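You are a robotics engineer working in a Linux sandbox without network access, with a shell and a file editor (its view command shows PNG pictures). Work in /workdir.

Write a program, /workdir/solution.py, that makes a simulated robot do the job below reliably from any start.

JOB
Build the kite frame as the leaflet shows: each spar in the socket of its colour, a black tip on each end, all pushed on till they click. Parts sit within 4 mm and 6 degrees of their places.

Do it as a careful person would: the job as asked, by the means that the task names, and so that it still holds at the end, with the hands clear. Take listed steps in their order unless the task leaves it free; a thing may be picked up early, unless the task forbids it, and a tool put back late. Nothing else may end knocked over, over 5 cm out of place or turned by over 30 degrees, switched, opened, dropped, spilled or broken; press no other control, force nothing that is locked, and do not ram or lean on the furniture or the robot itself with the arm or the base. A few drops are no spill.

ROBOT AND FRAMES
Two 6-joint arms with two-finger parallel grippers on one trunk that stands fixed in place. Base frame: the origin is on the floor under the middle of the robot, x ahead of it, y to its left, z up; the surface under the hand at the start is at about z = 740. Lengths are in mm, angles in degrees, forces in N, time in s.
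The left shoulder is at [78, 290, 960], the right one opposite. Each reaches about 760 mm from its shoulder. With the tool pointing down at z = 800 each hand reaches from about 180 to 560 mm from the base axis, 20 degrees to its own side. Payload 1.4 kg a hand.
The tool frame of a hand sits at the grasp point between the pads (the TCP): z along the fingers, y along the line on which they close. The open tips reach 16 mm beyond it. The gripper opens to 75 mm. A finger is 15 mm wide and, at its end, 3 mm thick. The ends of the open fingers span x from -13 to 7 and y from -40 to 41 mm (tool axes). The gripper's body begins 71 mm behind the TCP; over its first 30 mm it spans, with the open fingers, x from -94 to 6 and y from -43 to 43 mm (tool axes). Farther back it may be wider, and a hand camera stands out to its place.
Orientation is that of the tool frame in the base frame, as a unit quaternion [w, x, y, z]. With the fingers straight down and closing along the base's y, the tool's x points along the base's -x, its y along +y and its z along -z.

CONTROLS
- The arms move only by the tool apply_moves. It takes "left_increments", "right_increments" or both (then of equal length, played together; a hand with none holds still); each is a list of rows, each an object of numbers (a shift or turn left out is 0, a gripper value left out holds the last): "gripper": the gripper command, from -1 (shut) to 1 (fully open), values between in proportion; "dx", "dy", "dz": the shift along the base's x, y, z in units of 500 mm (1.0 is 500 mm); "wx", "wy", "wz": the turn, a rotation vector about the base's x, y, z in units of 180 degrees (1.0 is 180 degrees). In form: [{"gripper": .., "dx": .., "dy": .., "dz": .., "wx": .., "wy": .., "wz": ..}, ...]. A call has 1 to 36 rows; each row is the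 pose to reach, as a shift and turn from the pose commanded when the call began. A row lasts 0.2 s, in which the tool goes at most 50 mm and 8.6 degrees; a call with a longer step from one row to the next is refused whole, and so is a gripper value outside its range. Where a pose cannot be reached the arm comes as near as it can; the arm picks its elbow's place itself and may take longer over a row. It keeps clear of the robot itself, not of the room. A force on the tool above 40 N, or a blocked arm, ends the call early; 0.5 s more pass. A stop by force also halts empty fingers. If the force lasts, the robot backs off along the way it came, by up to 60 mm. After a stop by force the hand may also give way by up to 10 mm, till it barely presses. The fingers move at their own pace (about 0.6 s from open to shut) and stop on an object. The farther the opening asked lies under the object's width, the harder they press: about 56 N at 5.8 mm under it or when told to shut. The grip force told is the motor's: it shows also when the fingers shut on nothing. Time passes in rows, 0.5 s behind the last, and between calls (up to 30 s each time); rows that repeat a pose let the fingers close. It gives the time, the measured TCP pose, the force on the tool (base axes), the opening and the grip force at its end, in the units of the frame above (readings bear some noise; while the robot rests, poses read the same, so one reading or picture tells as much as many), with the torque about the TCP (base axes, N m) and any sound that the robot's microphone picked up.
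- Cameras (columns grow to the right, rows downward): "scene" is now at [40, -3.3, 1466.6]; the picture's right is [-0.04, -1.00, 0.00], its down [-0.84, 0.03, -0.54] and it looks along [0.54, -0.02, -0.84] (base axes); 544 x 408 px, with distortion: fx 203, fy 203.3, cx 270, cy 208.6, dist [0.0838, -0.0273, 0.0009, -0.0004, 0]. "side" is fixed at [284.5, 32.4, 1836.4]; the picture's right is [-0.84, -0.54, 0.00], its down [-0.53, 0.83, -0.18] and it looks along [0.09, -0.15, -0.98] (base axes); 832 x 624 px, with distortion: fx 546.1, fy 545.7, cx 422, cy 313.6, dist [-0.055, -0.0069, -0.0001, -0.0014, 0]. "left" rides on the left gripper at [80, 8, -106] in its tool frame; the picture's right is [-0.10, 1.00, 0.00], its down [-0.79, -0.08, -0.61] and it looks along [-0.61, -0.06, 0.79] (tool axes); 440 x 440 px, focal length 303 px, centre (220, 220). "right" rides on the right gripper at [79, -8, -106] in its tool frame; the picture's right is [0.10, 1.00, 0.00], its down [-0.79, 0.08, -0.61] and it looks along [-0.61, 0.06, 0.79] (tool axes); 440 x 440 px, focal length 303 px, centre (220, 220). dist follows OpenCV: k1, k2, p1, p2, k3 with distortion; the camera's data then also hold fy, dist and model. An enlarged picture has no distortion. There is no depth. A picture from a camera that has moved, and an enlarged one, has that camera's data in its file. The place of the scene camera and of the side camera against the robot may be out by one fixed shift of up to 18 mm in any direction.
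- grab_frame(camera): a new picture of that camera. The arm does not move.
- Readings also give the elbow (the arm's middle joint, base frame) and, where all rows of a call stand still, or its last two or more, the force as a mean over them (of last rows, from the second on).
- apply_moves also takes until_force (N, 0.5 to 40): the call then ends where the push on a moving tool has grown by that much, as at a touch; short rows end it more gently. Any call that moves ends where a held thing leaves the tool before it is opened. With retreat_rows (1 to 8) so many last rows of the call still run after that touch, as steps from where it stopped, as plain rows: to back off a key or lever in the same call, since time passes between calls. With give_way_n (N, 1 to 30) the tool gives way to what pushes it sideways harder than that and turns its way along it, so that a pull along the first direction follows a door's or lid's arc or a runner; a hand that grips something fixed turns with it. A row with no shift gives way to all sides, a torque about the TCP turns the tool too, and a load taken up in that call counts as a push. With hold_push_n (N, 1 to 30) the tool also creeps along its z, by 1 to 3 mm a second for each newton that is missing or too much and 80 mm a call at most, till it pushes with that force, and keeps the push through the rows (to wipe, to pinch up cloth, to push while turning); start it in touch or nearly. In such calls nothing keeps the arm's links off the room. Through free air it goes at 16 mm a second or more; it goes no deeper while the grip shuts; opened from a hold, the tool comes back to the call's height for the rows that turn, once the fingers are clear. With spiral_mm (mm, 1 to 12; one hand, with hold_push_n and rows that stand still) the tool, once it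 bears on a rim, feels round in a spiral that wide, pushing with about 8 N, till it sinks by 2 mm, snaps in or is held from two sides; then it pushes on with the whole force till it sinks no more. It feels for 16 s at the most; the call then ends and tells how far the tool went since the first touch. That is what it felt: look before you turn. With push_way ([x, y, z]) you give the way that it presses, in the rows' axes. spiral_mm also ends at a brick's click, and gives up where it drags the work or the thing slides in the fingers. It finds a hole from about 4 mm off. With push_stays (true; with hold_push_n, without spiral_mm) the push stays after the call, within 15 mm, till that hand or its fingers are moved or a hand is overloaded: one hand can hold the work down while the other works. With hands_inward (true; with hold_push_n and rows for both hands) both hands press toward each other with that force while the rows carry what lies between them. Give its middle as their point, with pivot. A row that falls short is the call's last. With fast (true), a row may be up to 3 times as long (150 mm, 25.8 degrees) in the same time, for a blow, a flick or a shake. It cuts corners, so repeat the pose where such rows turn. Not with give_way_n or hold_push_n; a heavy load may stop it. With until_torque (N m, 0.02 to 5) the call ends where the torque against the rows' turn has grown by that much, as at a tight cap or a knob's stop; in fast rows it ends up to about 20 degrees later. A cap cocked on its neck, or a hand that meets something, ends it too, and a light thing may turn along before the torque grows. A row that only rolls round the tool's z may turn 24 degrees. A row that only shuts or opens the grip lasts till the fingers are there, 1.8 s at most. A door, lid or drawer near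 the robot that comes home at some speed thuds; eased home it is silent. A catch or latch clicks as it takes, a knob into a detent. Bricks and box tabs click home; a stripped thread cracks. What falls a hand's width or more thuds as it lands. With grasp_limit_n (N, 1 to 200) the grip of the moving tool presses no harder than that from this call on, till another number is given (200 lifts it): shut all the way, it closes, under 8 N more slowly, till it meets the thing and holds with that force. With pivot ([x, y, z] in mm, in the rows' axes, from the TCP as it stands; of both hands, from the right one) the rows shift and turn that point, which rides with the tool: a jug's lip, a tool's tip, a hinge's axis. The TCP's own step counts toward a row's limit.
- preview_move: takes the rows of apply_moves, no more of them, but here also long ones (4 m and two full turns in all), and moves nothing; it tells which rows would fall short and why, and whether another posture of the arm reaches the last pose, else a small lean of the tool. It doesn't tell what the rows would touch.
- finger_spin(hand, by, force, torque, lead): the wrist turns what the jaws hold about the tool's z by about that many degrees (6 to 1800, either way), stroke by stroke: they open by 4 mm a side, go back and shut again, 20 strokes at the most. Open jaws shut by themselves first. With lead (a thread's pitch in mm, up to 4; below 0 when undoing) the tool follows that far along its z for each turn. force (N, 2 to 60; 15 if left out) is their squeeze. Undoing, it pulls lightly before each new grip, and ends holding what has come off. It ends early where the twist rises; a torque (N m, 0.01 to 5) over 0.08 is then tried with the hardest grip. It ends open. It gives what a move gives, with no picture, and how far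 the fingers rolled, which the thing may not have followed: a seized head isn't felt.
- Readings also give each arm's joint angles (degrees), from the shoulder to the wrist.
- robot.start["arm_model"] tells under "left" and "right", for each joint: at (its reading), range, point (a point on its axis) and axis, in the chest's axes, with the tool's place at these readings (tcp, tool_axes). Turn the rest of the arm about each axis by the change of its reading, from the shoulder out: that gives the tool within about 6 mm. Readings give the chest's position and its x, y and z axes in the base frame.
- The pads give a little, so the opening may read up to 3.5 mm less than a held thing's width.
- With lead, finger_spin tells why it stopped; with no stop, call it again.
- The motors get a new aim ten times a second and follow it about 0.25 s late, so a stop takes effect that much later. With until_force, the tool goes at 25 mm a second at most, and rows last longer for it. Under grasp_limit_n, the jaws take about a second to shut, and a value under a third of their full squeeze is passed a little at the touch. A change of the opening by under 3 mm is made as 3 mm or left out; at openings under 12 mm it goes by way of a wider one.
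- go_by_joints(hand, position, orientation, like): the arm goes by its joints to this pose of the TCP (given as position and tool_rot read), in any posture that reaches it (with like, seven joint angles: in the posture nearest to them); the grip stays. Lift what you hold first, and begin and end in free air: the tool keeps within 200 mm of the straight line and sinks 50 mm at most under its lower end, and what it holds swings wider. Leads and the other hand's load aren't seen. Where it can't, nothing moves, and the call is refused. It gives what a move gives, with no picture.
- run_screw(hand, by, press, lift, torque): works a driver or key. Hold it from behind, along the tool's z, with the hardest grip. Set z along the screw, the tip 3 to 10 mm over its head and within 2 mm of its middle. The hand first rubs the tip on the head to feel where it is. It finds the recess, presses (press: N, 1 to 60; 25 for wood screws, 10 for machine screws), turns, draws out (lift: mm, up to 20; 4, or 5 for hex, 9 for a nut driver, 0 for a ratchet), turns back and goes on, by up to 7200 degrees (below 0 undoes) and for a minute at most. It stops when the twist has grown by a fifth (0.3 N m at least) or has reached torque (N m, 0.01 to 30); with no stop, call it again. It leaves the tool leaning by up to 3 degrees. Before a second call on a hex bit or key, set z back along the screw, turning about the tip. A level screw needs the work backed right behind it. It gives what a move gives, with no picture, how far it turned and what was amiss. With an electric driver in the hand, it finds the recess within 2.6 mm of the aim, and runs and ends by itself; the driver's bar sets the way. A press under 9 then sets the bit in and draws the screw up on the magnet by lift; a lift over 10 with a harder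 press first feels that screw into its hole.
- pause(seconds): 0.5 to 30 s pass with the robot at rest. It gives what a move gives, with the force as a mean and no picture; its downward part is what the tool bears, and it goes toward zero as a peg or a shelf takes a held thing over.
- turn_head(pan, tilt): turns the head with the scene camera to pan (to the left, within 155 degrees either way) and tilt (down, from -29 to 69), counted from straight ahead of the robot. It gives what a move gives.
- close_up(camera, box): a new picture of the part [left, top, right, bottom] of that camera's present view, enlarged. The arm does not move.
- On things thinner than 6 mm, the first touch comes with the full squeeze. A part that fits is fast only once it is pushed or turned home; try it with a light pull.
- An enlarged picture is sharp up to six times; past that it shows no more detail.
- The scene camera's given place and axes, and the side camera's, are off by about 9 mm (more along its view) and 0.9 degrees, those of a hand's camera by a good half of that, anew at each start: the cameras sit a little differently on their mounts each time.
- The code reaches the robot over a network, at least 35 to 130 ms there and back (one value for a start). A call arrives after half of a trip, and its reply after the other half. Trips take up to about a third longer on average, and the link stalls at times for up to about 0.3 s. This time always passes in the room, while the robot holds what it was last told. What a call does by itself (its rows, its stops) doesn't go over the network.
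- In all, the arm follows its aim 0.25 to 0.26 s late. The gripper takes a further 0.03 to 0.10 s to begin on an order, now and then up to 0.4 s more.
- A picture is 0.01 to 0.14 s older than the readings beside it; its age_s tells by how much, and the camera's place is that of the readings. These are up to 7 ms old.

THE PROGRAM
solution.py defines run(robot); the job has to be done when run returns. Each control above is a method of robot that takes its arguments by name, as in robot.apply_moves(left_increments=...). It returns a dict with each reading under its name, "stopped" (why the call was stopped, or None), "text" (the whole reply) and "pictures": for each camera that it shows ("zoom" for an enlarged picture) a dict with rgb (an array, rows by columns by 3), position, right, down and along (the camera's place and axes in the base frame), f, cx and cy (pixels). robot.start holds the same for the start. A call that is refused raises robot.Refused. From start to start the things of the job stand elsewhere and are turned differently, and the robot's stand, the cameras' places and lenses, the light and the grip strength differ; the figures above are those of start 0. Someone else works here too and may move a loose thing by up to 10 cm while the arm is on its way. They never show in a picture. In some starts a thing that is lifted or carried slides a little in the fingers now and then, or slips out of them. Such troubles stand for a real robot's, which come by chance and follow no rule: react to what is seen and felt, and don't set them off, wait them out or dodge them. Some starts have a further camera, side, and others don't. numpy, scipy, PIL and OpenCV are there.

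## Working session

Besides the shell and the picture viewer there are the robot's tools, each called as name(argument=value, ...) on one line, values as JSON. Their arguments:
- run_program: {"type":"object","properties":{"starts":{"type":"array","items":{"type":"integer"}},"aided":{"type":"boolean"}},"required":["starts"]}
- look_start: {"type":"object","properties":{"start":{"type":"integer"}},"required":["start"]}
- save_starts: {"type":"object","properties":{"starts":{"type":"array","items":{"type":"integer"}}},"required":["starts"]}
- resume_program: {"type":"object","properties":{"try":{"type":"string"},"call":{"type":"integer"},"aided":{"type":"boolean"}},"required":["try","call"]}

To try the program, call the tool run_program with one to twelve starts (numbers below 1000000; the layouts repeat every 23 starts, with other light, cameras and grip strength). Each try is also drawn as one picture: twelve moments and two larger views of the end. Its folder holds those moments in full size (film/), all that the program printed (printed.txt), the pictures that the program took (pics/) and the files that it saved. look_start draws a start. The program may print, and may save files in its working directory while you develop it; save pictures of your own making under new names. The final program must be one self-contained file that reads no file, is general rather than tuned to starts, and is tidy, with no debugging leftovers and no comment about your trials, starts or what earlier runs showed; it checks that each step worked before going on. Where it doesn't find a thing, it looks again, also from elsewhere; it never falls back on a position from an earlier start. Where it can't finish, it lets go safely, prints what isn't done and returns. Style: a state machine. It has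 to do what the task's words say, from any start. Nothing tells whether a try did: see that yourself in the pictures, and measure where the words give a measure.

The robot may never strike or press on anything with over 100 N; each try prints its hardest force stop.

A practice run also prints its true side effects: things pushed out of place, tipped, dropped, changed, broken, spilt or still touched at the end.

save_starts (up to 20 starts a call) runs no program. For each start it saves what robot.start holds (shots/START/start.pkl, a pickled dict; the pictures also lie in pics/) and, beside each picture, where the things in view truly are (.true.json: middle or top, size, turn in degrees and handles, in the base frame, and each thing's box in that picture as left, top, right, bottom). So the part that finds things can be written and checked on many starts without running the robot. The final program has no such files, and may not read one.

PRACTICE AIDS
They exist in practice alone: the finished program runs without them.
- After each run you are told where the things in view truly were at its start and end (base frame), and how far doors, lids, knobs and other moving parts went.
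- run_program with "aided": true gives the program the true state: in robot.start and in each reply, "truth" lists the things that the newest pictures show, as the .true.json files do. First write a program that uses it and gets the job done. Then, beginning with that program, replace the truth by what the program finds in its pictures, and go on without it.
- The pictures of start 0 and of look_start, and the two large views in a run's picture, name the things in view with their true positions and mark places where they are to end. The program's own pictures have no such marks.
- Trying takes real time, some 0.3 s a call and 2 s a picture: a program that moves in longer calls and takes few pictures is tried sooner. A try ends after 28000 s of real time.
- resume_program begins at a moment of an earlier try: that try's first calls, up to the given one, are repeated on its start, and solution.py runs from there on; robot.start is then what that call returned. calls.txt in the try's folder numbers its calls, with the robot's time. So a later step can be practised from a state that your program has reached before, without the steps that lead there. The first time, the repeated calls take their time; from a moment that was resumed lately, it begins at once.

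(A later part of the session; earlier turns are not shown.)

```bash
cd /workdir/dev; cat k_job.py f_find.py f_calib.py
```

```text
# ----------------------------------------------------------- the state machine
class Job:
    """Each state is a method that does one step, checks it and gives the next state.

    The left hand holds the frame by its fin and the right hand fits the parts. A part that cannot be taken
    in its working grasp where it lies is first laid on the bare table, turned to suit that grasp.
    """
    PATIENCE = 14  # troubles that one step of the leaflet may have

    def __init__(self, robot):
        self.rig, self.table = Rig(robot), TableMap()
        self.holder, self.fitter = self.rig.hands['left'], self.rig.hands['right']
        self.loose, self.fitted, self.troubles, self.scans = [], [], 0, 0
        self.uncalibrated = list(self.rig.hands.values())
        self.part = self.user = self.hand = self.grasp = None  # what is fetched, for which hand, by which, and how
        self.seat, self.misses = None, 0

    def run(self):
        state = self.survey
        while state and self.troubles < self.PATIENCE:
            try:
                state = state()
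            except (Trouble, self.rig.robot.Refused) as trouble:
                print(f'{state.__name__}: {trouble}')
                state, self.troubles = self.recover, self.troubles + 1
        if state:
            self.give_up()
        self.finish()

    # .......................................................... what is left to do
    @property
    def steps(self):
        return [step for step in LEAFLET if step not in self.fitted]

    def wanted(self):
        """How many parts of each name are still to be taken from the table."""
        names = collections.Counter(['cross'] + [colour if sort == 'spar' else sort for sort, colour in self.steps])
        return names - collections.Counter(hand.load.name for hand in self.rig.hands.values() if hand.load)

    def missing(self):
        return self.wanted() - collections.Counter(part.name for part in self.loose)

    def nearest(self, name, hand):
        """The loose part of that name that the hand gets most easily."""
        return min((part for part in self.loose if part.name == name), default=None,
                   key=lambda part: self.reach(hand, part) - 500 * part.laid)

    @staticmethod
    def reach(hand, part):
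        return np.linalg.norm((part.spot - hand.arm.base)[:2])

    def choose(self):
        for hand in (self.fitter, self.holder):
            if hand.load and not (hand.working and self.holder.load):
                self.hand, self.user = hand, self.holder if hand.load.sort == 'cross' else self.fitter
                return self.lay
        if not self.steps:
            return self.put_down if self.holder.load else None
        if self.holder.load and self.fitter.load:
            return self.present
        sort, colour = self.steps[0]
        self.part, self.user = self.nearest(colour if sort == 'spar' else sort, self.fitter), self.fitter
        if not self.holder.load:
            frame = self.nearest('cross', self.holder)
            beyond = [part for part in self.loose if part.name != 'cross' and part.name in self.wanted() and not part.laid
                      and (part.awkward or self.reach(self.fitter, part) > max(self.reach(self.holder, part), 520))]
            self.part, self.user = (beyond[0], self.fitter) if beyond and frame and frame.known else (frame, self.holder)
        if self.part is None:
            raise Trouble('a part is missing')
        return self.plan if self.part.known else self.inspect

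    # ............................................................. finding the parts
    def park(self, hand):
        distance, angle = pose_gap(hand.T, parking(hand))
        if distance > 30 or angle > 8:
            self.rig.travel(hand, parking(hand))

    def parked(self, hand, with_frame=False):
        """The balls of an arm as it waits, with its present load or with the whole frame."""
        if with_frame:
            body = Body(hand, 7, carry(inverse(WORKING['cross'].T), frame_balls(LEAFLET)))
            return body.at(hand.arm.joints(FRAME_PARK @ WORKING['cross'].T))
        return hand.body().at(hand.arm.joints(parking(hand)))

    def covers(self, margin):
        """Balls over all that hides the table or is known not to be a new find."""
        known = [carry(part.T, part.balls()) + [0, 0, 0, 14] for part in self.loose if part.known and part.fitted]
        return np.vstack([self.rig.covers(margin)] + known)

    def note(self, seen):
        """Adds what one camera has sighted to the list of loose parts."""
        before = list(self.loose)
        for name, spot in seen:
            apart = [np.linalg.norm(part.spot - spot) - (38 if part in before else 12) - 30 * (name == 'cross')
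                     for part in self.loose if part.name == name]
            if name in self.wanted() and min(apart, default=1) > 0:
                self.loose.append(Part(name, spot, self.fitted if name == 'cross' else []))

    def survey(self):
        """Searches the table through the fixed cameras, in enlarged tiles."""
        for hand in self.rig.hands.values():
            self.park(hand)
        self.loose = [part for part in self.loose if part.known]
        for camera, whole in self.rig.fixed.items():
            pixels = whole.project(place(inverse(whole.T), self.table.points[8:-8, 12:-12]))
            pixels = pixels[whole.inside(pixels)]
            size = min(whole.size[0], 0.5 * whole.size[0] * whole.f / np.linalg.norm(whole.T[:3, 3] - (450, 0, TABLE_Z)) * 1.6)
            size = np.round(whole.size * size / whole.size[0])
            low, high = pixels.min(0), np.maximum(pixels.max(0) - size, pixels.min(0))
            counts = np.ceil((high - low) / (0.8 * size)).astype(int) + 1
            seen = []
            for corner in itertools.product(*map(np.linspace, low, high, counts)):
                corner = np.minimum(np.round(corner), whole.size - size)
                if ((pixels > corner + 0.1 * size) & (pixels < corner + 0.9 * size)).all(1).any():
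                    view = self.rig.close_up(camera, [*corner, *(corner + size)])
                    self.table.update(camera, view, self.rig.covers(20))
                    seen += sightings(view, self.covers(0))
            self.note([(name, spot) for name, spot in seen if name in self.missing()])
            if not self.missing():
                break
        return self.calibrate if self.uncalibrated else self.scan

    def calibrate(self):
        """Finds each hand camera's true place from the fingertips, seen against the bare table."""
        hand, distances = self.uncalibrated[0], self.distances()
        reach = np.linalg.norm(self.table.points - hand.arm.base, axis=-1)
        score = distances - 0.3 * np.abs(reach - 470) + self.rig.random.normal(size=reach.shape) * 10 * self.troubles
        T = viewpoint(hand, self.table.points.reshape(-1, 3)[score.argmax()], 130, self.parked(self.rig.other(hand)), -65)
        if T is None:
            raise Trouble('there is no place to look at the fingers')
        hand.opening = 75
        self.rig.travel(hand, T)
        error = camera_error(self.rig.look(hand), hand.T, hand.width)
        if error is None:
            raise Trouble('the fingertips are not seen clearly')
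        hand.camera_error = error
        self.park(self.uncalibrated.pop(0))
        return self.calibrate if self.uncalibrated else self.scan

    def scan(self):
        """Looks for what the fixed cameras have missed with the hands' cameras, patch by patch."""
        patches = [np.array([x, y, LYING_Z]) for x, ys in ((400, (400, 140, -140, -400)), (600, (-400, -140, 140, 400))) for y in ys]
        for _ in patches:
            if not self.missing():
                break
            spot, self.scans = patches[self.scans % len(patches)], self.scans + 1
            hand, T = self.spectator(spot, 210, self.holder if spot[1] > 0 else self.fitter)
            if hand:
                self.note([(name, spot) for name, spot in sightings(self.visit(hand, T), self.covers(0)) if name in self.missing()])
        if self.missing() and self.holder.load:
            return self.put_down
        return self.choose

    def spectator(self, spot, distance, preferred):
        """An empty hand that can look at a spot, and its pose for that."""
        for hand in (preferred, self.rig.other(preferred)):
            T = None if hand.load else viewpoint(hand, spot, distance, self.parked(self.rig.other(hand)))
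            if T is not None:
                return hand, T
        return None, None

    def visit(self, hand, T):
        self.park(self.rig.other(hand))
        hand.opening = 75
        self.rig.travel(hand, T)
        return self.rig.look(hand)

    def inspect(self):
        """Goes near a part to see exactly where and how it lies."""
        part = self.part
        nearer = min(self.rig.hands.values(), key=lambda hand: self.reach(hand, part) - 120 * (hand is self.user))
        hand, T = self.spectator(part.spot, 130, nearer)
        if hand is None and self.holder.load:
            part.laid, part.awkward = False, True
            return self.put_down
        self.loose.remove(part)
        if hand is None:
            raise Trouble(f'the {part.name} cannot be looked at')
        others = [other.spot for other in self.loose if other.known and other.name == part.name]
        spots = [spot for name, spot in sightings(self.visit(hand, T), self.covers(0)) if name == part.name
                 and all(np.linalg.norm(spot - other) > 25 for other in others)]
        for spot in sorted(spots, key=lambda spot: np.linalg.norm(spot - part.spot))[:2] + [part.spot]:
            view = self.rig.look(hand, np.array([[*spot, SORTS[part.sort].radius + 30]]))
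            middle = shift(*-SORTS[part.sort].middle)
            fit = max((track(view, SHAPES[part.name], pose(turn(EZ, yaw), spot) @ middle, 28, 17, [hand.fingers()])
                       for yaw in range(0, 360, 30)), key=lambda fit: fit.support)
            if fit.support > SURE:
                part.T, part.known, part.laid = upright(part.sort, fit.T), True, False
                frame = carry(part.T, part.balls())
                self.loose = [part] + [other for other in self.loose if other.known or not part.fitted
                                       or ball_gap(frame, np.array([[*other.spot, 25]])) > 0]
                return self.choose
        raise Trouble(f'the {part.name} is not where it was seen')

    # ...................................................... picking up and laying down
    def distances(self, without=None):
        balls = [carry(part.T, part.balls()) if part.known else np.array([[*part.spot, SORTS[part.sort].radius + 12]])
                 for part in self.loose if part is not without]
        return self.table.distances(np.vstack(balls + [np.zeros((0, 4))]))

    def lay_plan(self, hand, part, grasp, user):
        uses = [(hand, grasp, self.parked(self.rig.other(hand)))]
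        if user:
            uses.append((user, WORKING[part.sort], self.parked(self.rig.other(user), user is self.fitter)))
        return plan_lay(self.table, self.distances(part), part, uses)

    def plan(self):
        """Chooses the hand and the grasp: the working grasp if it can be had, else one to move the part with."""
        part, user = self.part, self.user
        if part.sort == 'cross' or (part.laid and self.holder.load):
            self.hand, self.grasp = user, WORKING[part.sort]
            if pick_spare(user, part, self.grasp, self.parked(self.rig.other(user))) > 4:
                return self.pick
        options, self.troubles = [], self.troubles + part.laid
        for hand in (hand for hand in self.rig.hands.values() if not hand.load):
            other = self.parked(self.rig.other(hand))
            for cost, grasp in fetching_grasps(part.sort):
                room = pick_spare(hand, part, grasp, other)
                if room > 4:
                    options.append((cost - min(room, 22) + 6 * (hand is not user), hand, grasp))
        plans = []
        for cost, hand, grasp in sorted(options, key=lambda option: option[0]):
            plan = self.lay_plan(hand, part, laying(grasp.T, grasp.width), user)
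            plans += [(cost - plan[0], hand, grasp)] if plan else []
            if len(plans) == 4:
                break
        if plans:
            _, self.hand, self.grasp = min(plans, key=lambda plan: plan[0])
            return self.pick
        if self.holder.load:
            part.laid, part.awkward = False, True
            return self.put_down
        part.known = False
        raise Trouble(f'no hand can take the {part.name}')

    def locate(self, hand, part, spread):
        """Corrects the pose of a part that lies in front of the hand; gives how far off it was, or None."""
        before, sort = part.T, SORTS[part.sort]
        view = self.rig.look(hand, np.array([[*part.spot, sort.radius + spread]]))
        guesses = [before] + [before @ pose(turn(EZ, 180), 2 * sort.middle)] * (part.sort == 'tip')
        fit = max((track(view, SHAPES[part.name], guess, spread, 14, [hand.fingers()]) for guess in guesses),
                  key=lambda fit: fit.support)
        if fit.support < SURE:
            return None
        part.T = upright(part.sort, fit.T)
        return pose_gap(before, part.T)

    def pick(self):
        rig, hand, part, grasp = self.rig, self.hand, self.part, self.grasp
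        self.park(rig.other(hand))
        hand.opening = grasp.opening
        far = approach(part.sort, part.T, grasp)[0]
        rig.travel(hand, far, settle=True)
        for spread in (32, 12, 10, 10):
            gap = self.locate(hand, part, spread)
            if gap is None or gap[1] > 25:
                rig.slide(hand, far)
                part.known = gap is not None
                raise Trouble(f'the {part.name} does not lie as expected')
            if spread < 32 and gap[0] < 6:
                break
            rig.slide(hand, approach(part.sort, part.T, grasp)[1], shake=WOBBLE, learn=0.6)
        _, near, tool = approach(part.sort, part.T, grasp)
        rig.slide(hand, tool, stride=6, shake=SHIVER)
        rig.grip(hand, 0)
        if abs(hand.width - grasp.width) > 2.2:
            width = hand.width
            rig.grip(hand, grasp.opening)
            rig.slide(hand, near, far)
            part.known = False
            raise Trouble(f'the fingers stopped at {width} mm on the {part.name}')
        self.loose.remove(part)
        hand.load, hand.load_pose, hand.working = part, inverse(grasp.T), grasp is WORKING[part.sort]
        lifted, up, back = way_out(hand.body(), tool)
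        rig.slide(hand, lifted, stride=6)
        rig.slide(hand, up, back, slack=20)
        return self.choose

    def put_down(self):
        self.troubles += 1
        self.hand, self.user = self.holder, self.holder if self.steps else None
        return self.lay

    def lay(self):
        """Lays the hand's load on a bare spot where the hand that needs it next can take it."""
        rig, hand, part = self.rig, self.hand, self.hand.load
        self.park(rig.other(hand))
        for camera, whole in rig.fixed.items():
            self.table.update(camera, rig.close_up(camera, [0, 0, *whole.size]), rig.covers(20))
        grasp = laying(inverse(hand.load_pose), hand.width)
        plan = self.lay_plan(hand, part, grasp, self.user) or self.lay_plan(hand, part, grasp, None)
        if plan is None:
            raise Trouble(f'there is no room for the {part.name}')
        tool = plan[1] @ grasp.T
        lifted, up, _ = way_out(hand.body(), tool)
        rig.travel(hand, up, settle=True)
        rig.slide(hand, lifted, stride=14)
        rig.slide(hand, shift(z=-7) @ tool, stride=4, shake=SHIVER)
        part.T, part.laid, hand.load = plan[1], True, None
        self.loose.append(part)
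        rig.grip(hand, grasp.opening)
        rig.slide(hand, tool @ shift(z=-25), shift(z=45) @ tool @ shift(z=-25), stride=14)
        return self.survey if self.missing() and part.sort == 'cross' else self.choose


# ---------------------------------------------------- finding things on the table
LYING_Z = TABLE_Z + 15
Blob = collections.namedtuple('Blob', 'spot thickness length')


def hidden(eye, points, balls):
    """Which points the balls hide from an eye."""
    ways = unit(points - eye)
    balls = balls[np.linalg.norm(balls[:, :3] - eye, axis=1) > balls[:, 3] + 35]
    towards = balls[:, :3] - eye
    along = np.maximum(ways @ towards.T, 0)
    return ((towards ** 2).sum(1) - along ** 2 < balls[:, 3] ** 2).any(-1)


def blobs(view, kind, covers):
    """Patches of one kind of surface that lie on the table or on a rest, with their sizes in mm."""
    mask = (view.kind(kind) > 0.5).astype(np.uint8)
    mask = cv2.morphologyEx(mask, cv2.MORPH_CLOSE, np.ones((3, 3), np.uint8))
    count, labels, stats, centres = cv2.connectedComponentsWithStats(mask)
    inward = cv2.distanceTransform(mask, cv2.DIST_L2, 5)
    ground = np.maximum(view.kind('wood'), view.kind('brown'))
    eye, found = view.T[:3, 3], []
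    for label in np.flatnonzero(stats[1:, cv2.CC_STAT_AREA] > 25) + 1:
        ray = view.rays(centres[label])
        way = view.T[:3, :3] @ ray
        distance = (LYING_Z - eye[2]) / min(way[2], -1e-3)
        spot, mm = eye + distance * way, distance * ray[2] / view.f
        if not (100 < spot[0] < 830 and abs(spot[1]) < 640) or hidden(eye, spot, covers):
            continue
        patch = labels == label
        outward = cv2.distanceTransform((~patch).astype(np.uint8), cv2.DIST_L2, 3) * mm
        ring = (outward > 7) & (outward < 16)
        if ring.any() and ground[ring].mean() > 0.4:
            length = max(cv2.minAreaRect(np.argwhere(patch).astype(np.float32))[1]) * mm
            found.append(Blob(spot, (2 * inward[patch].max() - 1) * mm, length))
    return found


def sightings(view, covers):
    """Names and places of all that looks like a part in a view."""
    found, sockets = [], []
    for colour in SPAR_LENGTH:
        for blob in blobs(view, colour, covers):
            if 11.5 < blob.thickness < 24:
                sockets.append((colour, blob.spot))
            elif 4.5 < blob.thickness <= 11.5 and 24 < blob.length < 75:
                found.append((colour, blob.spot))
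    for _, spot in sockets:
        near = {colour: other for colour, other in sockets if np.linalg.norm(other - spot) < 70}
        if len(near) > 1:
            found.append(('cross', np.mean(list(near.values()), axis=0)))
    return found + [('tip', blob.spot) for blob in blobs(view, 'black', covers)
                    if 6.5 < blob.thickness < 18 and 11 < blob.length < 36]


class TableMap:
    """Where the table top is bare, as the cameras have last seen it."""
    CELL, CORNER = 5.0, np.array([100.0, -650.0])

    def __init__(self):
        cells = np.stack(np.meshgrid(np.arange(140), np.arange(261), indexing='ij'), -1)
        self.points = np.dstack([self.CORNER + self.CELL * cells, np.full(cells.shape[:2], TABLE_Z + 6)])
        self.layers = collections.defaultdict(lambda: np.zeros((2,) + cells.shape[:2], bool))

    def update(self, camera, view, covers):
        pixels = view.project(place(inverse(view.T), self.points))
        seen = view.inside(pixels) & ~hidden(view.T[:3, 3], self.points, covers)
        for layer, kind in zip(self.layers[camera], ('wood', 'brown')):
            layer[seen] = sample(view.kind(kind), pixels)[seen] > 0.5

    def distances(self, balls):
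        """For each cell the distance to the nearest rest, table edge or one of the balls."""
        wood, brown = np.any(list(self.layers.values()), axis=0).astype(np.uint8)
        brown = cv2.morphologyEx(cv2.morphologyEx(brown, cv2.MORPH_CLOSE, np.ones((3, 3))), cv2.MORPH_OPEN, np.ones((3, 3)))
        bare = cv2.morphologyEx(wood, cv2.MORPH_CLOSE, np.ones((7, 7))) * (1 - brown)
        bare[[0, -1]] = bare[:, [0, -1]] = 0
        for ball in balls:
            bare[np.linalg.norm(self.points[..., :2] - ball[:2], axis=-1) < ball[3] + 3] = 0
        return (cv2.distanceTransform(bare, cv2.DIST_L2, 5) - cv2.distanceTransform(1 - bare, cv2.DIST_L2, 5)) * self.CELL

    def room(self, distances, balls):
        """The least room around those of the balls (or stacks of them) that are low enough to meet things."""
        cells = np.round((balls[..., :2] - self.CORNER) / self.CELL).astype(int).clip(0, np.array(distances.shape) - 1)
        room = distances[cells[..., 0], cells[..., 1]] - balls[..., 3]
        return np.where(balls[..., 2] - balls[..., 3] < CLUTTER_Z, room, np.inf).min(-1)


def fingertip(view, expected):
    """The pixel of a fingertip's apex near the expected one, or None unless a clean grey wedge stands before wood."""
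    zoom = view.f / 300
    offsets = np.arange(-65, 65, 0.25) * zoom
    colours = sample(view.balanced(0.8 * zoom), np.dstack(np.meshgrid(offsets, offsets)) + expected)
    warmth = colours[..., 0] - colours[..., 2]
    behind = cv2.morphologyEx(cv2.blur(warmth, (9, 9)), cv2.MORPH_CLOSE, np.ones((1, 141)))
    count, labels, stats, _ = cv2.connectedComponentsWithStats(((warmth < 0.6 * behind) & (behind > 12)).astype(np.uint8))
    for label in np.argsort(-stats[1:, cv2.CC_STAT_AREA])[:3] + 1:
        finger, top = labels == label, stats[label, cv2.CC_STAT_TOP]
        if 16 <= top < len(offsets) - 70:
            widths = finger[[top + 12, top + 32, top + 64]].sum(1) / 4
            if ((widths > (6, 9.5, 15)) & (widths < (11, 17, 27))).all():
                return expected + [offsets[0] + np.flatnonzero(finger[top + 6]).mean() * 0.25 * zoom, offsets[top]]
    return None


def camera_error(view, tool, opening):
    """How far a hand's camera truly sits from its given place (tool axes), or None if that cannot be seen."""
    apexes = place(inverse(view.T) @ tool, FINGER_APEX * [[1, -1, 1], [1, 1, 1]] + np.outer([-1, 1], EY) * opening / 2)
    pixels = [fingertip(view, pixel) for pixel in view.project(apexes)]
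    if any(pixel is None for pixel in pixels):
        return None
    across = [np.eye(3) - np.outer(ray, ray) for ray in view.rays(np.array(pixels))]
    error = np.linalg.solve(sum(across), sum(P @ apex for P, apex in zip(across, apexes)))
    if np.abs(view.project(apexes - error) - pixels).max() > view.f / 120 or np.linalg.norm(error) > 32:
        return None
    return tool[:3, :3].T @ view.T[:3, :3] @ error
```

```bash
cd /workdir/dev; cat d_shapes.py e_vision.py z_debug.py
```

```text
# ------------------------------------------------- shapes as a camera sees them
class Shape:
    """Convex solids, each of one kind of surface, and the rims and sides of those that are round."""

    def __init__(self):
        self.solids, self.rims, self.sides = [], [], []

    def block(self, kind, corners):
        planes = np.unique(ConvexHull(corners).equations.round(4), axis=0)
        self.solids.append((kind, planes))
        return self

    def box(self, kind, low, high):
        return self.block(kind, np.array(list(itertools.product(*zip(low, high))), float))

    def lathe(self, kind, profile, T=np.eye(4), rims=True):
        """Adds a body of revolution about the x of T; the profile lists (distance along, radius)."""
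        angles = np.linspace(0, 2 * np.pi, 24, endpoint=False)
        for (s0, r0), (s1, r1) in zip(profile, profile[1:]):
            if s1 > s0:
                self.block(kind, place(T, [[s, r * np.cos(a), r * np.sin(a)]
                                           for s, r in ((s0, r0), (s1, r1)) for a in angles]))
                if s1 - s0 > 1.2:
                    self.sides.append((kind, T, s0, r0, s1, r1))
        self.rims += [(kind, T, s, r) for s, r in profile if rims]
        return self

    def edges(self, eye, spacing):
        """Points on the rims and on the sides' outlines as seen from `eye`, with tangents and kinds."""
        points, tangents, kinds = [], [], []

        def add(kind, T, local, along):
            points.append(place(T, local))
            tangents.append(unit(along) @ T[:3, :3].T)
            kinds.extend([kind] * len(local))

        for kind, T, s, r in self.rims:
            a = np.linspace(0, 2 * np.pi, max(8, int(2 * np.pi * r / spacing)), endpoint=False)
            add(kind, T, np.column_stack([s + 0 * a, r * np.cos(a), r * np.sin(a)]),
                np.column_stack([0 * a, -np.sin(a), np.cos(a)]))
        for kind, T, s0, r0, s1, r1 in self.sides:
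            x, y, z = place(inverse(T), eye)
            cosine = (r0 + (r1 - r0) * (x - s0) / (s1 - s0)) / max(np.hypot(y, z), 1e-6)
            count = max(1, round((s1 - s0) / spacing))
            for sign in (-1, 1) if abs(cosine) < 1 else ():
                a = np.arctan2(z, y) + sign * np.arccos(cosine)
                start, end = (np.array([s, r * np.cos(a), r * np.sin(a)]) for s, r in ((s0, r0), (s1, r1)))
                part = (np.arange(count)[:, None] + 0.5) / count
                add(kind, T, start + part * (end - start), np.tile(end - start, (count, 1)))
        return np.vstack(points), np.vstack(tangents), np.array(kinds)


def cast(bodies, rays):
    """What rays from the origin meet first among (shape, pose) pairs: its kind and its distance."""
    nearest, kinds = np.full(len(rays), np.inf), np.full(len(rays), 'nothing')
    for shape, T in bodies:
        eye, ways = inverse(T)[:3, 3], rays @ T[:3, :3]
        for kind, planes in shape.solids:
            slope = ways @ planes[:, :3].T
            slope[slope == 0] = 1e-12
            reach = -(planes[:, :3] @ eye + planes[:, 3]) / slope
            enter = np.where(slope < 0, reach, 0).max(1)
            hit = (enter < np.where(slope > 0, reach, np.inf).min(1)) & (enter < nearest)
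            nearest[hit], kinds[hit] = enter[hit], kind
    return kinds, nearest


def cross_shape():
    shape = Shape().box('white', (-13, -13, -10), (13, 13, 10)).box('white', (-11, -4, 10), (11, 4, 24))
    for colour, yaw in SOCKET_YAW.items():
        shape.lathe(colour, [(13, SOCKET_RADIUS), (SOCKET_MOUTH, SOCKET_RADIUS), (SOCKET_MOUTH, 5.4)],
                    pose(turn(EZ, yaw)))
    return shape


def spar_shape(colour):
    shape = Shape().lathe(colour, PLUG_PROFILE)
    return shape.lathe('wood', [(PLUG_PROFILE[-1][0], 3.0), (95, 3.0)], rims=False)


def finger_shape(opening):
    """Both fingers, a little too large, as things that hide others."""
    shape = Shape()
    corners = np.array([[8, 0, 17], [-4, 0, 17], [8, 4, 17], [-4, 4, 17], [8, 0, -48], [8, 26, -48],
                        [-72, 0, -48], [-72, 20, -48]], float) + [0, opening / 2 - 0.3, 0]
    shape.block('finger', corners).block('finger', corners * [1, -1, 1])
    return shape.box('finger', (-94, -68, -80), (6, 68, -48))


SOCKET_RADIUS = 8.5
PLUG_PROFILE = [(0, 2.1), (1.5, 3.4), (16, 3.4), (16, 5.0), (27, 5.0), (27, 3.1), (56, 3.1)]
TIP_PROFILE = [(0, 5.2), (0, 6.4), (0.5, 7.0), (16.5, 7.0), (18, 4.2), (20, 4.2), (21.5, 7.0), (24.5, 6.5), (26, 3.0)]
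END_PROFILE = [(-70, 3.0), (-1.2, 3.0), (0, 1.9)]
SHAPES = {colour: spar_shape(colour) for colour in SPAR_LENGTH}
SHAPES.update(cross=cross_shape(), tip=Shape().lathe('black', TIP_PROFILE), end=Shape().lathe('wood', END_PROFILE))
SHAPES['end'].rims.pop(0)

# ------------------------------------------------------------------ vision
TABLE_TINT = np.array([0.20, -0.37])


def step(x):
    return 1 / (1 + np.exp(-np.clip(x, -30, 30)))


def sample(image, pixels):
    """Interpolated values of an image at a two-dimensional array of pixel positions."""
    return cv2.remap(image, np.asarray(pixels, np.float32), None, cv2.INTER_LINEAR, borderMode=cv2.BORDER_REPLICATE)


def table_tint(rgb):
    """The table top's red and blue against its green, as logarithms, in a picture that shows it."""
    values = np.log(np.asarray(rgb, float).reshape(-1, 3) + 1)
    tint = values[:, [0, 2]] - values[:, [1]]
    wood = (np.abs(tint - TABLE_TINT) < (0.2, 0.15)).all(1) & (values[:, 1] > 4)
    return np.median(tint[wood], axis=0) if wood.mean() > 0.03 else TABLE_TINT


class View:
    """A picture without distortion, with its camera's pose and what kind of surface each pixel shows."""

    def __init__(self, picture, tint, offset=(0, 0, 0)):
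        axes = np.column_stack([picture['right'], picture['down'], picture['along']])
        self.T = pose(Rotation.from_matrix(axes).as_matrix(), np.add(picture['position'], offset))
        self.rgb = np.asarray(picture['rgb'], np.float32)
        self.f, self.centre = float(picture['f']), np.array([picture['cx'], picture['cy']], float)
        self.size = np.array(self.rgb.shape[1::-1])
        self.tint, self.maps = tint, {}

    def project(self, points):
        """Pixels of points given in the camera's own frame."""
        return self.centre + self.f * points[..., :2] / np.maximum(points[..., 2:], 1.0)

    def rays(self, pixels):
        return unit(np.concatenate([(pixels - self.centre) / self.f, np.ones_like(pixels[..., :1])], -1))

    def inside(self, pixels, border=0):
        return ((pixels >= border) & (pixels <= self.size - 1 - border)).all(-1)

    def balanced(self, blur):
        """The picture, blurred and freed of its camera's colour cast."""
        return cv2.GaussianBlur(self.rgb, (0, 0), blur) * np.exp(np.insert(TABLE_TINT - self.tint, 1, 0)).astype(np.float32)

    def kind(self, name):
        """How surely each pixel shows the named kind of surface, from 0 to 1."""
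        if not self.maps:
            r, g, b = np.log(self.balanced(0.9) + 2).transpose(2, 0, 1)
            dim = np.log(self.balanced(1.4) + 2)
            warmth, redness = dim[..., 0] - dim[..., 2], dim[..., 0] - dim[..., 1]
            wood = step((r - b - 0.33) / 0.04) * step((g - b - 0.15) / 0.04) * step((0.95 - g + b) / 0.08)
            self.maps = {
                'red': step((r - g - 0.72) / 0.08),
                'green': step((g - r - 0.25) / 0.08) * step((g - b - 0.1) / 0.05),
                'blue': step((b - r - 0.25) / 0.08) * step((b - g - 0.1) / 0.05),
                'yellow': step((g - b - 0.9) / 0.08) * step((0.6 - r + g) / 0.05),
                'wood': wood * step((0.42 - np.abs(r - g)) / 0.03) * step((r - g - 0.03) / 0.03),
                'black': step((0.42 - np.abs(warmth)) / 0.04) * step((0.22 - np.abs(redness)) / 0.04)
                * step((4.85 - dim[..., 1]) / 0.1),
                'brown': step((redness - 0.33) / 0.03) * step((4.6 - dim[..., 1]) / 0.1)}
        return self.maps[name]


class Outline:
    """The edges of a shape that a view should show, the shape standing at T in the camera's frame."""

    def __init__(self, view, shape, T, others):
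        scale = view.f / max(T[2, 3], 30.0)
        points, tangents, kinds = shape.edges(inverse(T)[:3, 3], max(1.0, 5 / scale))
        self.points, self.tangents = points, tangents
        pixels, normals = self.seen(view, T)
        bodies = [(shape, T)] + list(others)
        clear = cast(bodies, view.rays(pixels))[1] > np.linalg.norm(place(T, points), axis=1) - 0.7
        gap = max(2.0, 0.3 * scale) * normals
        behind, ahead = (cast(bodies, view.rays(pixels + sign * gap))[0] for sign in (-1, 1))
        keep = clear & ((behind == kinds) | (ahead == kinds)) & (behind != 'finger') & (ahead != 'finger')
        self.points, self.kinds = points[keep], kinds[keep]
        self.tangents = (tangents * np.where(behind == kinds, 1, -1)[:, None])[keep]
        self.outer = (behind != ahead)[keep]

    def seen(self, view, T):
        """Pixels of the edge points and their normals, which point out of the shape."""
        points = place(T, self.points)
        pixels = view.project(points)
        along = unit(view.project(points + 0.1 * self.tangents @ T[:3, :3].T) - pixels)
        return pixels, along[:, ::-1] * [1, -1]


def find_edges(view, outline, T, reach):
    """The likeliest edge within `reach` pixels of each outline point: its pixel, normal and certainty."""
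    pixels, normals = outline.seen(view, T)
    steps = np.arange(-int(reach) - 7, int(reach) + 8)
    lines = pixels[:, None] + steps[:, None] * normals[:, None]
    along = normals[:, None, ::-1] * [1, -1]
    colours = np.mean([sample(view.rgb, lines + k * along) for k in (-3, -1.5, 0, 1.5, 3)], axis=0)
    own = np.zeros(lines.shape[:2], np.float32)
    for kind in set(outline.kinds):
        own[outline.kinds == kind] = sample(view.kind(kind), lines[outline.kinds == kind])

    def at(values, offset):
        return values[:, 6 + offset:values.shape[1] - 6 + offset]

    slope = (at(colours, 1) - at(colours, -1)) - 0.125 * (at(colours, 4) - at(colours, -4))
    sharp = np.linalg.norm(slope, axis=2) / (at(colours, 0).mean(2) + 40)
    inner, outer = np.maximum(at(own, -3), at(own, -6)), at(own, 3)
    light = np.log(colours.mean(2) + 10)
    darker = step((at(light, 3) - at(light, -3) - 0.15) / 0.04) * step((4.6 - at(light, -3)) / 0.1)
    fits = np.where(outline.outer[:, None], inner * (1 - outer), 0.6 * inner * outer)
    fits = np.where((outline.kinds == 'wood')[:, None], at(own, -3), fits)
    fits = np.where(((outline.kinds == 'black') & outline.outer)[:, None], np.maximum(fits, 0.9 * darker), fits)
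    peak = (sharp >= np.roll(sharp, 1, 1)) & (sharp >= np.roll(sharp, -1, 1)) & view.inside(at(lines, 0), 4)
    peak[:, [0, -1]] = False
    certainty = peak * fits * sharp ** 2 / (sharp ** 2 + 0.04 ** 2)
    steps = steps[6:-6]
    best = (certainty * np.exp(-0.7 * (steps / reach) ** 2)).argmax(1).clip(1, len(steps) - 2)
    rows = np.arange(len(best))
    before, here, after = (sharp[rows, best + k] for k in (-1, 0, 1))
    offset = steps[best] + np.clip(0.5 * (after - before) / np.maximum(2 * here - before - after, 1e-6), -1, 1)
    return pixels + offset[:, None] * normals, normals, certainty[rows, best]


def nudged(T, change):
    """A pose shifted and turned about its own origin by six numbers (mm, radians)."""
    return pose(rot(change[3:]) @ T[:3, :3], T[:3, 3] + change[:3])


def difference(A, B):
    return np.concatenate([A[:3, 3] - B[:3, 3], rotvec(A[:3, :3] @ B[:3, :3].T)])


def fit_edges(view, outline, T, prior, weight, reaches):
    """Draws a pose onto the picture's edges; gives it with its information matrix and its support."""
    for reach in reaches:
        targets, normals, certainty = find_edges(view, outline, T, reach)
        for _ in range(3):
            points = place(T, outline.points)
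            pixels = view.project(points)
            miss = ((targets - pixels) * normals).sum(1)
            pull = np.column_stack([normals * view.f, -(normals * (pixels - view.centre)).sum(1)]) / points[:, 2:]
            J = np.hstack([pull, np.cross(points - T[:3, 3], pull)])
            spread = max(0.7, 0.25 * reach)
            trust = certainty / (1 + (miss / spread) ** 2) / spread ** 2
            information = J.T @ (trust[:, None] * J)
            T = nudged(T, np.linalg.solve(information + weight, J.T @ (trust * miss) - weight @ difference(T, prior)))
    counted = outline.outer & view.inside(pixels, 5)
    support = (certainty * (np.abs(miss) < 1.6))[counted].sum() / max(counted.sum(), 25)
    return T, information, support


def edge_fields(view, kinds, blur, stride, margin):
    """Per kind of surface, two thinned-out maps that tell where its edges run and which way they face."""
    fields = {}
    for kind in kinds:
        if kind == 'wood':
            light = np.log(cv2.GaussianBlur(view.rgb.mean(2), (0, 0), 1.0) + 40)
            light -= cv2.GaussianBlur(light, (0, 0), 2.5)
            slope = (cv2.Sobel(light, -1, 1, 0) + 1j * cv2.Sobel(light, -1, 0, 1)) / 8
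            field = slope ** 2 / (np.abs(slope) ** 2 + 0.005 ** 2) * cv2.dilate(view.kind(kind), np.ones((5, 5))) / 3
        else:
            field = (cv2.Sobel(view.kind(kind), -1, 1, 0) + 1j * cv2.Sobel(view.kind(kind), -1, 0, 1)) / -8
        pair = cv2.GaussianBlur(np.dstack([field.real, field.imag]).astype(np.float32), (0, 0), blur) * 2.5 * blur
        pair = np.dstack([np.clip(pair, -1, 1), np.full(pair.shape[:2], -0.2, np.float32)])[::stride, ::stride]
        fields[kind] = np.pad(pair, ((margin, margin), (margin, margin), (0, 0)))
    return fields


def rough_poses(view, outline, prior, spread, tilt, count=3):
    """Poses near the prior whose outline, slid over the picture, matches it best."""
    middle = place(prior, outline.points.mean(0))
    scale = view.f / middle[2]
    blur = float(np.clip(0.6 * scale, 2.0, 6.0))
    stride = int(blur)
    span = int(min(spread * scale, 260) / stride) + 1
    chosen = np.flatnonzero(outline.outer)
    chosen = chosen[::len(chosen) // 70 + 1]
    fields = edge_fields(view, set(outline.kinds[chosen]), blur, stride, 2 * span)
    offsets = np.arange(-span, span + 1) * stride
    penalty = 0.08 * (offsets[:, None] ** 2 + offsets ** 2) / (spread * scale) ** 2
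    ray, found = unit(middle), []
    for spin, depth in itertools.product(np.linspace(-tilt, tilt, 2 * int(tilt / 3.5) + 3), (-0.6, 0, 0.6)):
        R = turn(ray, spin)
        T = pose(R, middle + depth * min(spread, 25) * ray - R @ middle) @ prior
        pixels, normals = outline.seen(view, T)
        score = np.zeros((2 * span + 1, 2 * span + 1), np.float32)
        for i in chosen:
            field, (nx, ny) = fields[outline.kinds[i]], normals[i]
            u, v = np.round(pixels[i] / stride).astype(int) + span
            window = field[max(v, 0):v + 2 * span + 1, max(u, 0):u + 2 * span + 1]
            if min(u, v) >= 0 and window.shape[:2] == score.shape:
                facing = (nx * nx - ny * ny, 2 * nx * ny) if outline.kinds[i] == 'wood' else (nx, ny)
                score += window @ np.array([*facing, 1], np.float32)
        score = score / len(chosen) - penalty - 0.02 * (spin / tilt) ** 2
        v, u = np.unravel_index(score.argmax(), score.shape)
        towards = view.rays(view.project(middle) + [offsets[u], offsets[v]])
        found.append((score[v, u], pose(None, (towards - ray) * np.linalg.norm(middle)) @ T))
    return [T for _, T in sorted(found, key=lambda item: -item[0])[:count]], blur


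Fit = collections.namedtuple('Fit', 'T information support')
SURE = 0.45  # the share of an outline that has to lie on edges for a thing to count as seen


def track(view, shape, expected, spread, tilt, others=()):
    """Finds a shape within about `spread` mm and `tilt` degrees of where it is expected (base frame)."""
    to_camera = inverse(view.T)
    prior = to_camera @ expected
    others = [(other, to_camera @ T) for other, T in others]
    if prior[2, 3] < 30:
        return Fit(expected, np.zeros((6, 6)), 0.0)
    outline = Outline(view, shape, prior, others)
    if outline.outer.sum() < 8:
        return Fit(expected, np.zeros((6, 6)), 0.0)
    weight = np.diag(np.repeat([3 / spread, 3 / np.radians(tilt)], 3) ** 2)
    starts, blur = rough_poses(view, outline, prior, spread, tilt)
    fits = []
    for T in starts:
        for reaches in ((3 * blur, 2 * blur), (1.5 * blur, 4), (3, 2.5)):
            outline = Outline(view, shape, T, others)
            if outline.outer.sum() < 8:
                break
            T, information, support = fit_edges(view, outline, T, prior, weight, reaches)
        else:
            fits.append(Fit(view.T @ T, information, support))
    return max(fits, key=lambda fit: fit.support, default=Fit(expected, np.zeros((6, 6)), 0.0))


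# ---- development hooks (not part of the final program)
import pickle, time, os, traceback
np.set_printoptions(precision=1, suppress=True, linewidth=200)
_FILE = open('log.txt', 'w'); _print = print
def print(*a, **k): _print(*a, file=_FILE, flush=True, **k)
_LOG = {'n': 0, 'tracks': [], 'views': [], 'moves': []}
_track = track
def _shape_name(s):
    return next((k for k, v in SHAPES.items() if v is s), None)
def track(view, shape, expected, spread, tilt, others=(), **k):
    fit = _track(view, shape, expected, spread, tilt, others, **k)
    if not hasattr(view, 'n'):
        view.n = len(_LOG['views'])
        _LOG['views'].append(dict(png=cv2.imencode('.png', view.rgb.astype(np.uint8))[1], T=view.T, f=view.f, centre=view.centre, tint=view.tint, call=_LOG['n'], tools=_LOG['tools']()))
    _LOG['tracks'].append(dict(view=view.n, name=_shape_name(shape), expected=expected, spread=spread, tilt=tilt, k=k, T=fit.T, support=fit.support, state=_LOG['state'],
                               others=[(_shape_name(s) or s.opening, T) for s, T in others]))
    if tilt != 17:
        print(f'      v{view.n} {_shape_name(shape)} {fit.support:.2f} d', place(inverse(expected), fit.T[:3, 3]), 'a %.1f' % angle_between(fit.T[:3, 0], expected[:3, 0]))
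    return fit
_finger_shape = finger_shape
def finger_shape(opening):
    s = _finger_shape(opening); s.opening = opening; return s
class _Robot:
    def __init__(s, r): s.r = r; s.start = r.start; s.Refused = r.Refused; s.t = 0; s.truth = None
    def __getattr__(s, name):
        def f(**k):
            r = getattr(s.r, name)(**k); _LOG['n'] += 1; s.t = r.get('time', s.t)
            s.truth = r.get('truth', s.truth)
            extra = [l for l in r['text'].split('\n') if not l.startswith(('left_', 'right_', 'time', 'chest', 'head', 'left j', 'right j')) and 'times;' not in l and 'stops so far' not in l and l.strip()]
            if (extra and name == 'apply_moves') or r.get('stopped'): print('   >>', _LOG['n'], r.get('stopped'), extra)
            return r
        return f
_play = Rig.play
def _logged_play(self, paths, *a, **k):
    rec = dict(call=_LOG['n'], state=_LOG.get('state'), rows={h.name: np.array(r) for h, r in paths.items()}, before={n: (h.aim, h.q) for n, h in self.hands.items()}); _LOG['moves'].append(rec)
    try: return _play(self, paths, *a, **k)
    finally: rec['after'] = {n: (h.aim, h.q, h.width) for n, h in self.hands.items()}
Rig.play = _logged_play
def _dump(j):
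    P = lambda p: None if p is None else dict(name=p.name, T=p.T, known=p.known, laid=p.laid)
    return dict(loose=[P(p) for p in j.loose], fitted=list(j.fitted), layers=dict(j.table.layers), tints=j.rig.tints,
                hands={n: dict(load=P(h.load), **{k: getattr(h, k) for k in ('mount', 'camera_error', 'aim', 'lead', 'opening', 'load_pose', 'working')}) for n, h in j.rig.hands.items()})
def _restore(j, d):
    if isinstance(d, str): d = pickle.load(open(__import__('glob').glob('/workdir/runs/' + d)[0], 'rb'))
    j.fitted += d['fitted']; j.uncalibrated = []; j.table.layers.update(d['layers']); j.rig.tints = d['tints']
    def P(p):
        if p is None: return None
        q = Part(p['name'], np.zeros(3), j.fitted if p['name'] == 'cross' else []); q.T, q.known, q.laid = p['T'], p['known'], p['laid']; return q
    j.loose = [P(p) for p in d['loose']]
    for n, h in j.rig.hands.items():
        for k, v in d['hands'][n].items(): setattr(h, k, P(v) if k == 'load' else v)
def _wrap(name):
    f = getattr(Job, name)
    def g(self):
        _LOG['state'] = name; t = time.process_time()
        who = self.part.name if self.part and name in ('inspect', 'plan', 'pick') else ''
        if name != 'choose': print(f'[{_LOG["n"]} t={self.rig.robot.t:.0f}] {name} {who}', (self.part.spot if who else ''), (self.hand.name if name in ('pick', 'lay') else ''))
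        if name in ('present', 'survey', 'put_down') or (name == 'choose' and not self.fitter.load):
            pickle.dump(_dump(self), open(f'job_{_LOG["n"]}_{name}.pkl', 'wb'))
        r = f(self)
        if name in ('survey', 'scan'): print('    loose', [(p.name, p.spot.round()[:2].astype(int).tolist()) for p in self.loose])
        if name == 'calibrate': print('    errors', [h.camera_error for h in self.rig.hands.values()])
        if name == 'inspect': print('    at', self.part.spot, 'axis', self.part.T[:3, 0] * 10, 'support %.2f' % max([t['support'] for t in _LOG['tracks'][-12:]] + [0]))
        if name == 'plan' and self.grasp is not None: print('    grasp', 'working' if self.grasp is WORKING[self.part.sort] else (self.grasp.T[:3, 2] * 10, self.grasp.width), '%.1fs' % (time.process_time() - t))
        if name == 'lay': print('    laid', self.loose[-1].name, self.loose[-1].spot, self.loose[-1].T[:3, 0] * 10)
        if name == 'pick': print('    width', self.hand.width)
        return r
    g.__name__ = name; setattr(Job, name, g)
for _n in 'survey calibrate scan choose inspect plan pick put_down lay present align insert press test release recover give_up finish'.split(): _wrap(_n)
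def run(robot):
    if 'left' not in robot.start.get('pictures', {}):
        old = pickle.load(open(__import__('glob').glob('/workdir/runs/' + FROM.split('/')[0] + '/start.pkl')[0], 'rb'))
        robot.start = {**old, **robot.start, 'pictures': old['pictures']}
    pickle.dump(dict(robot.start), open('start.pkl', 'wb'))
    job = Job(_Robot(robot)); _LOG['tools'] = lambda: {n: (h.T, h.width) for n, h in job.rig.hands.items()}
    try:
        if globals().get('FROM'): _restore(job, FROM); _LOG['n'] = int(FROM.split('job_')[1].split('_')[0])
        if globals().get('DEV_MAIN'): DEV_MAIN(job)
        else: job.run()
    except Exception: print(traceback.format_exc())
    finally:
        _FILE.close(); L = open('log.txt').read().split('\n'); _print(sum(' recover' in l for l in L), 'recoveries;', L[-2:][0][:150])
        pickle.dump({k: _LOG[k] for k in ('tracks', 'views', 'moves')}, open('tracks.pkl', 'wb'))
```

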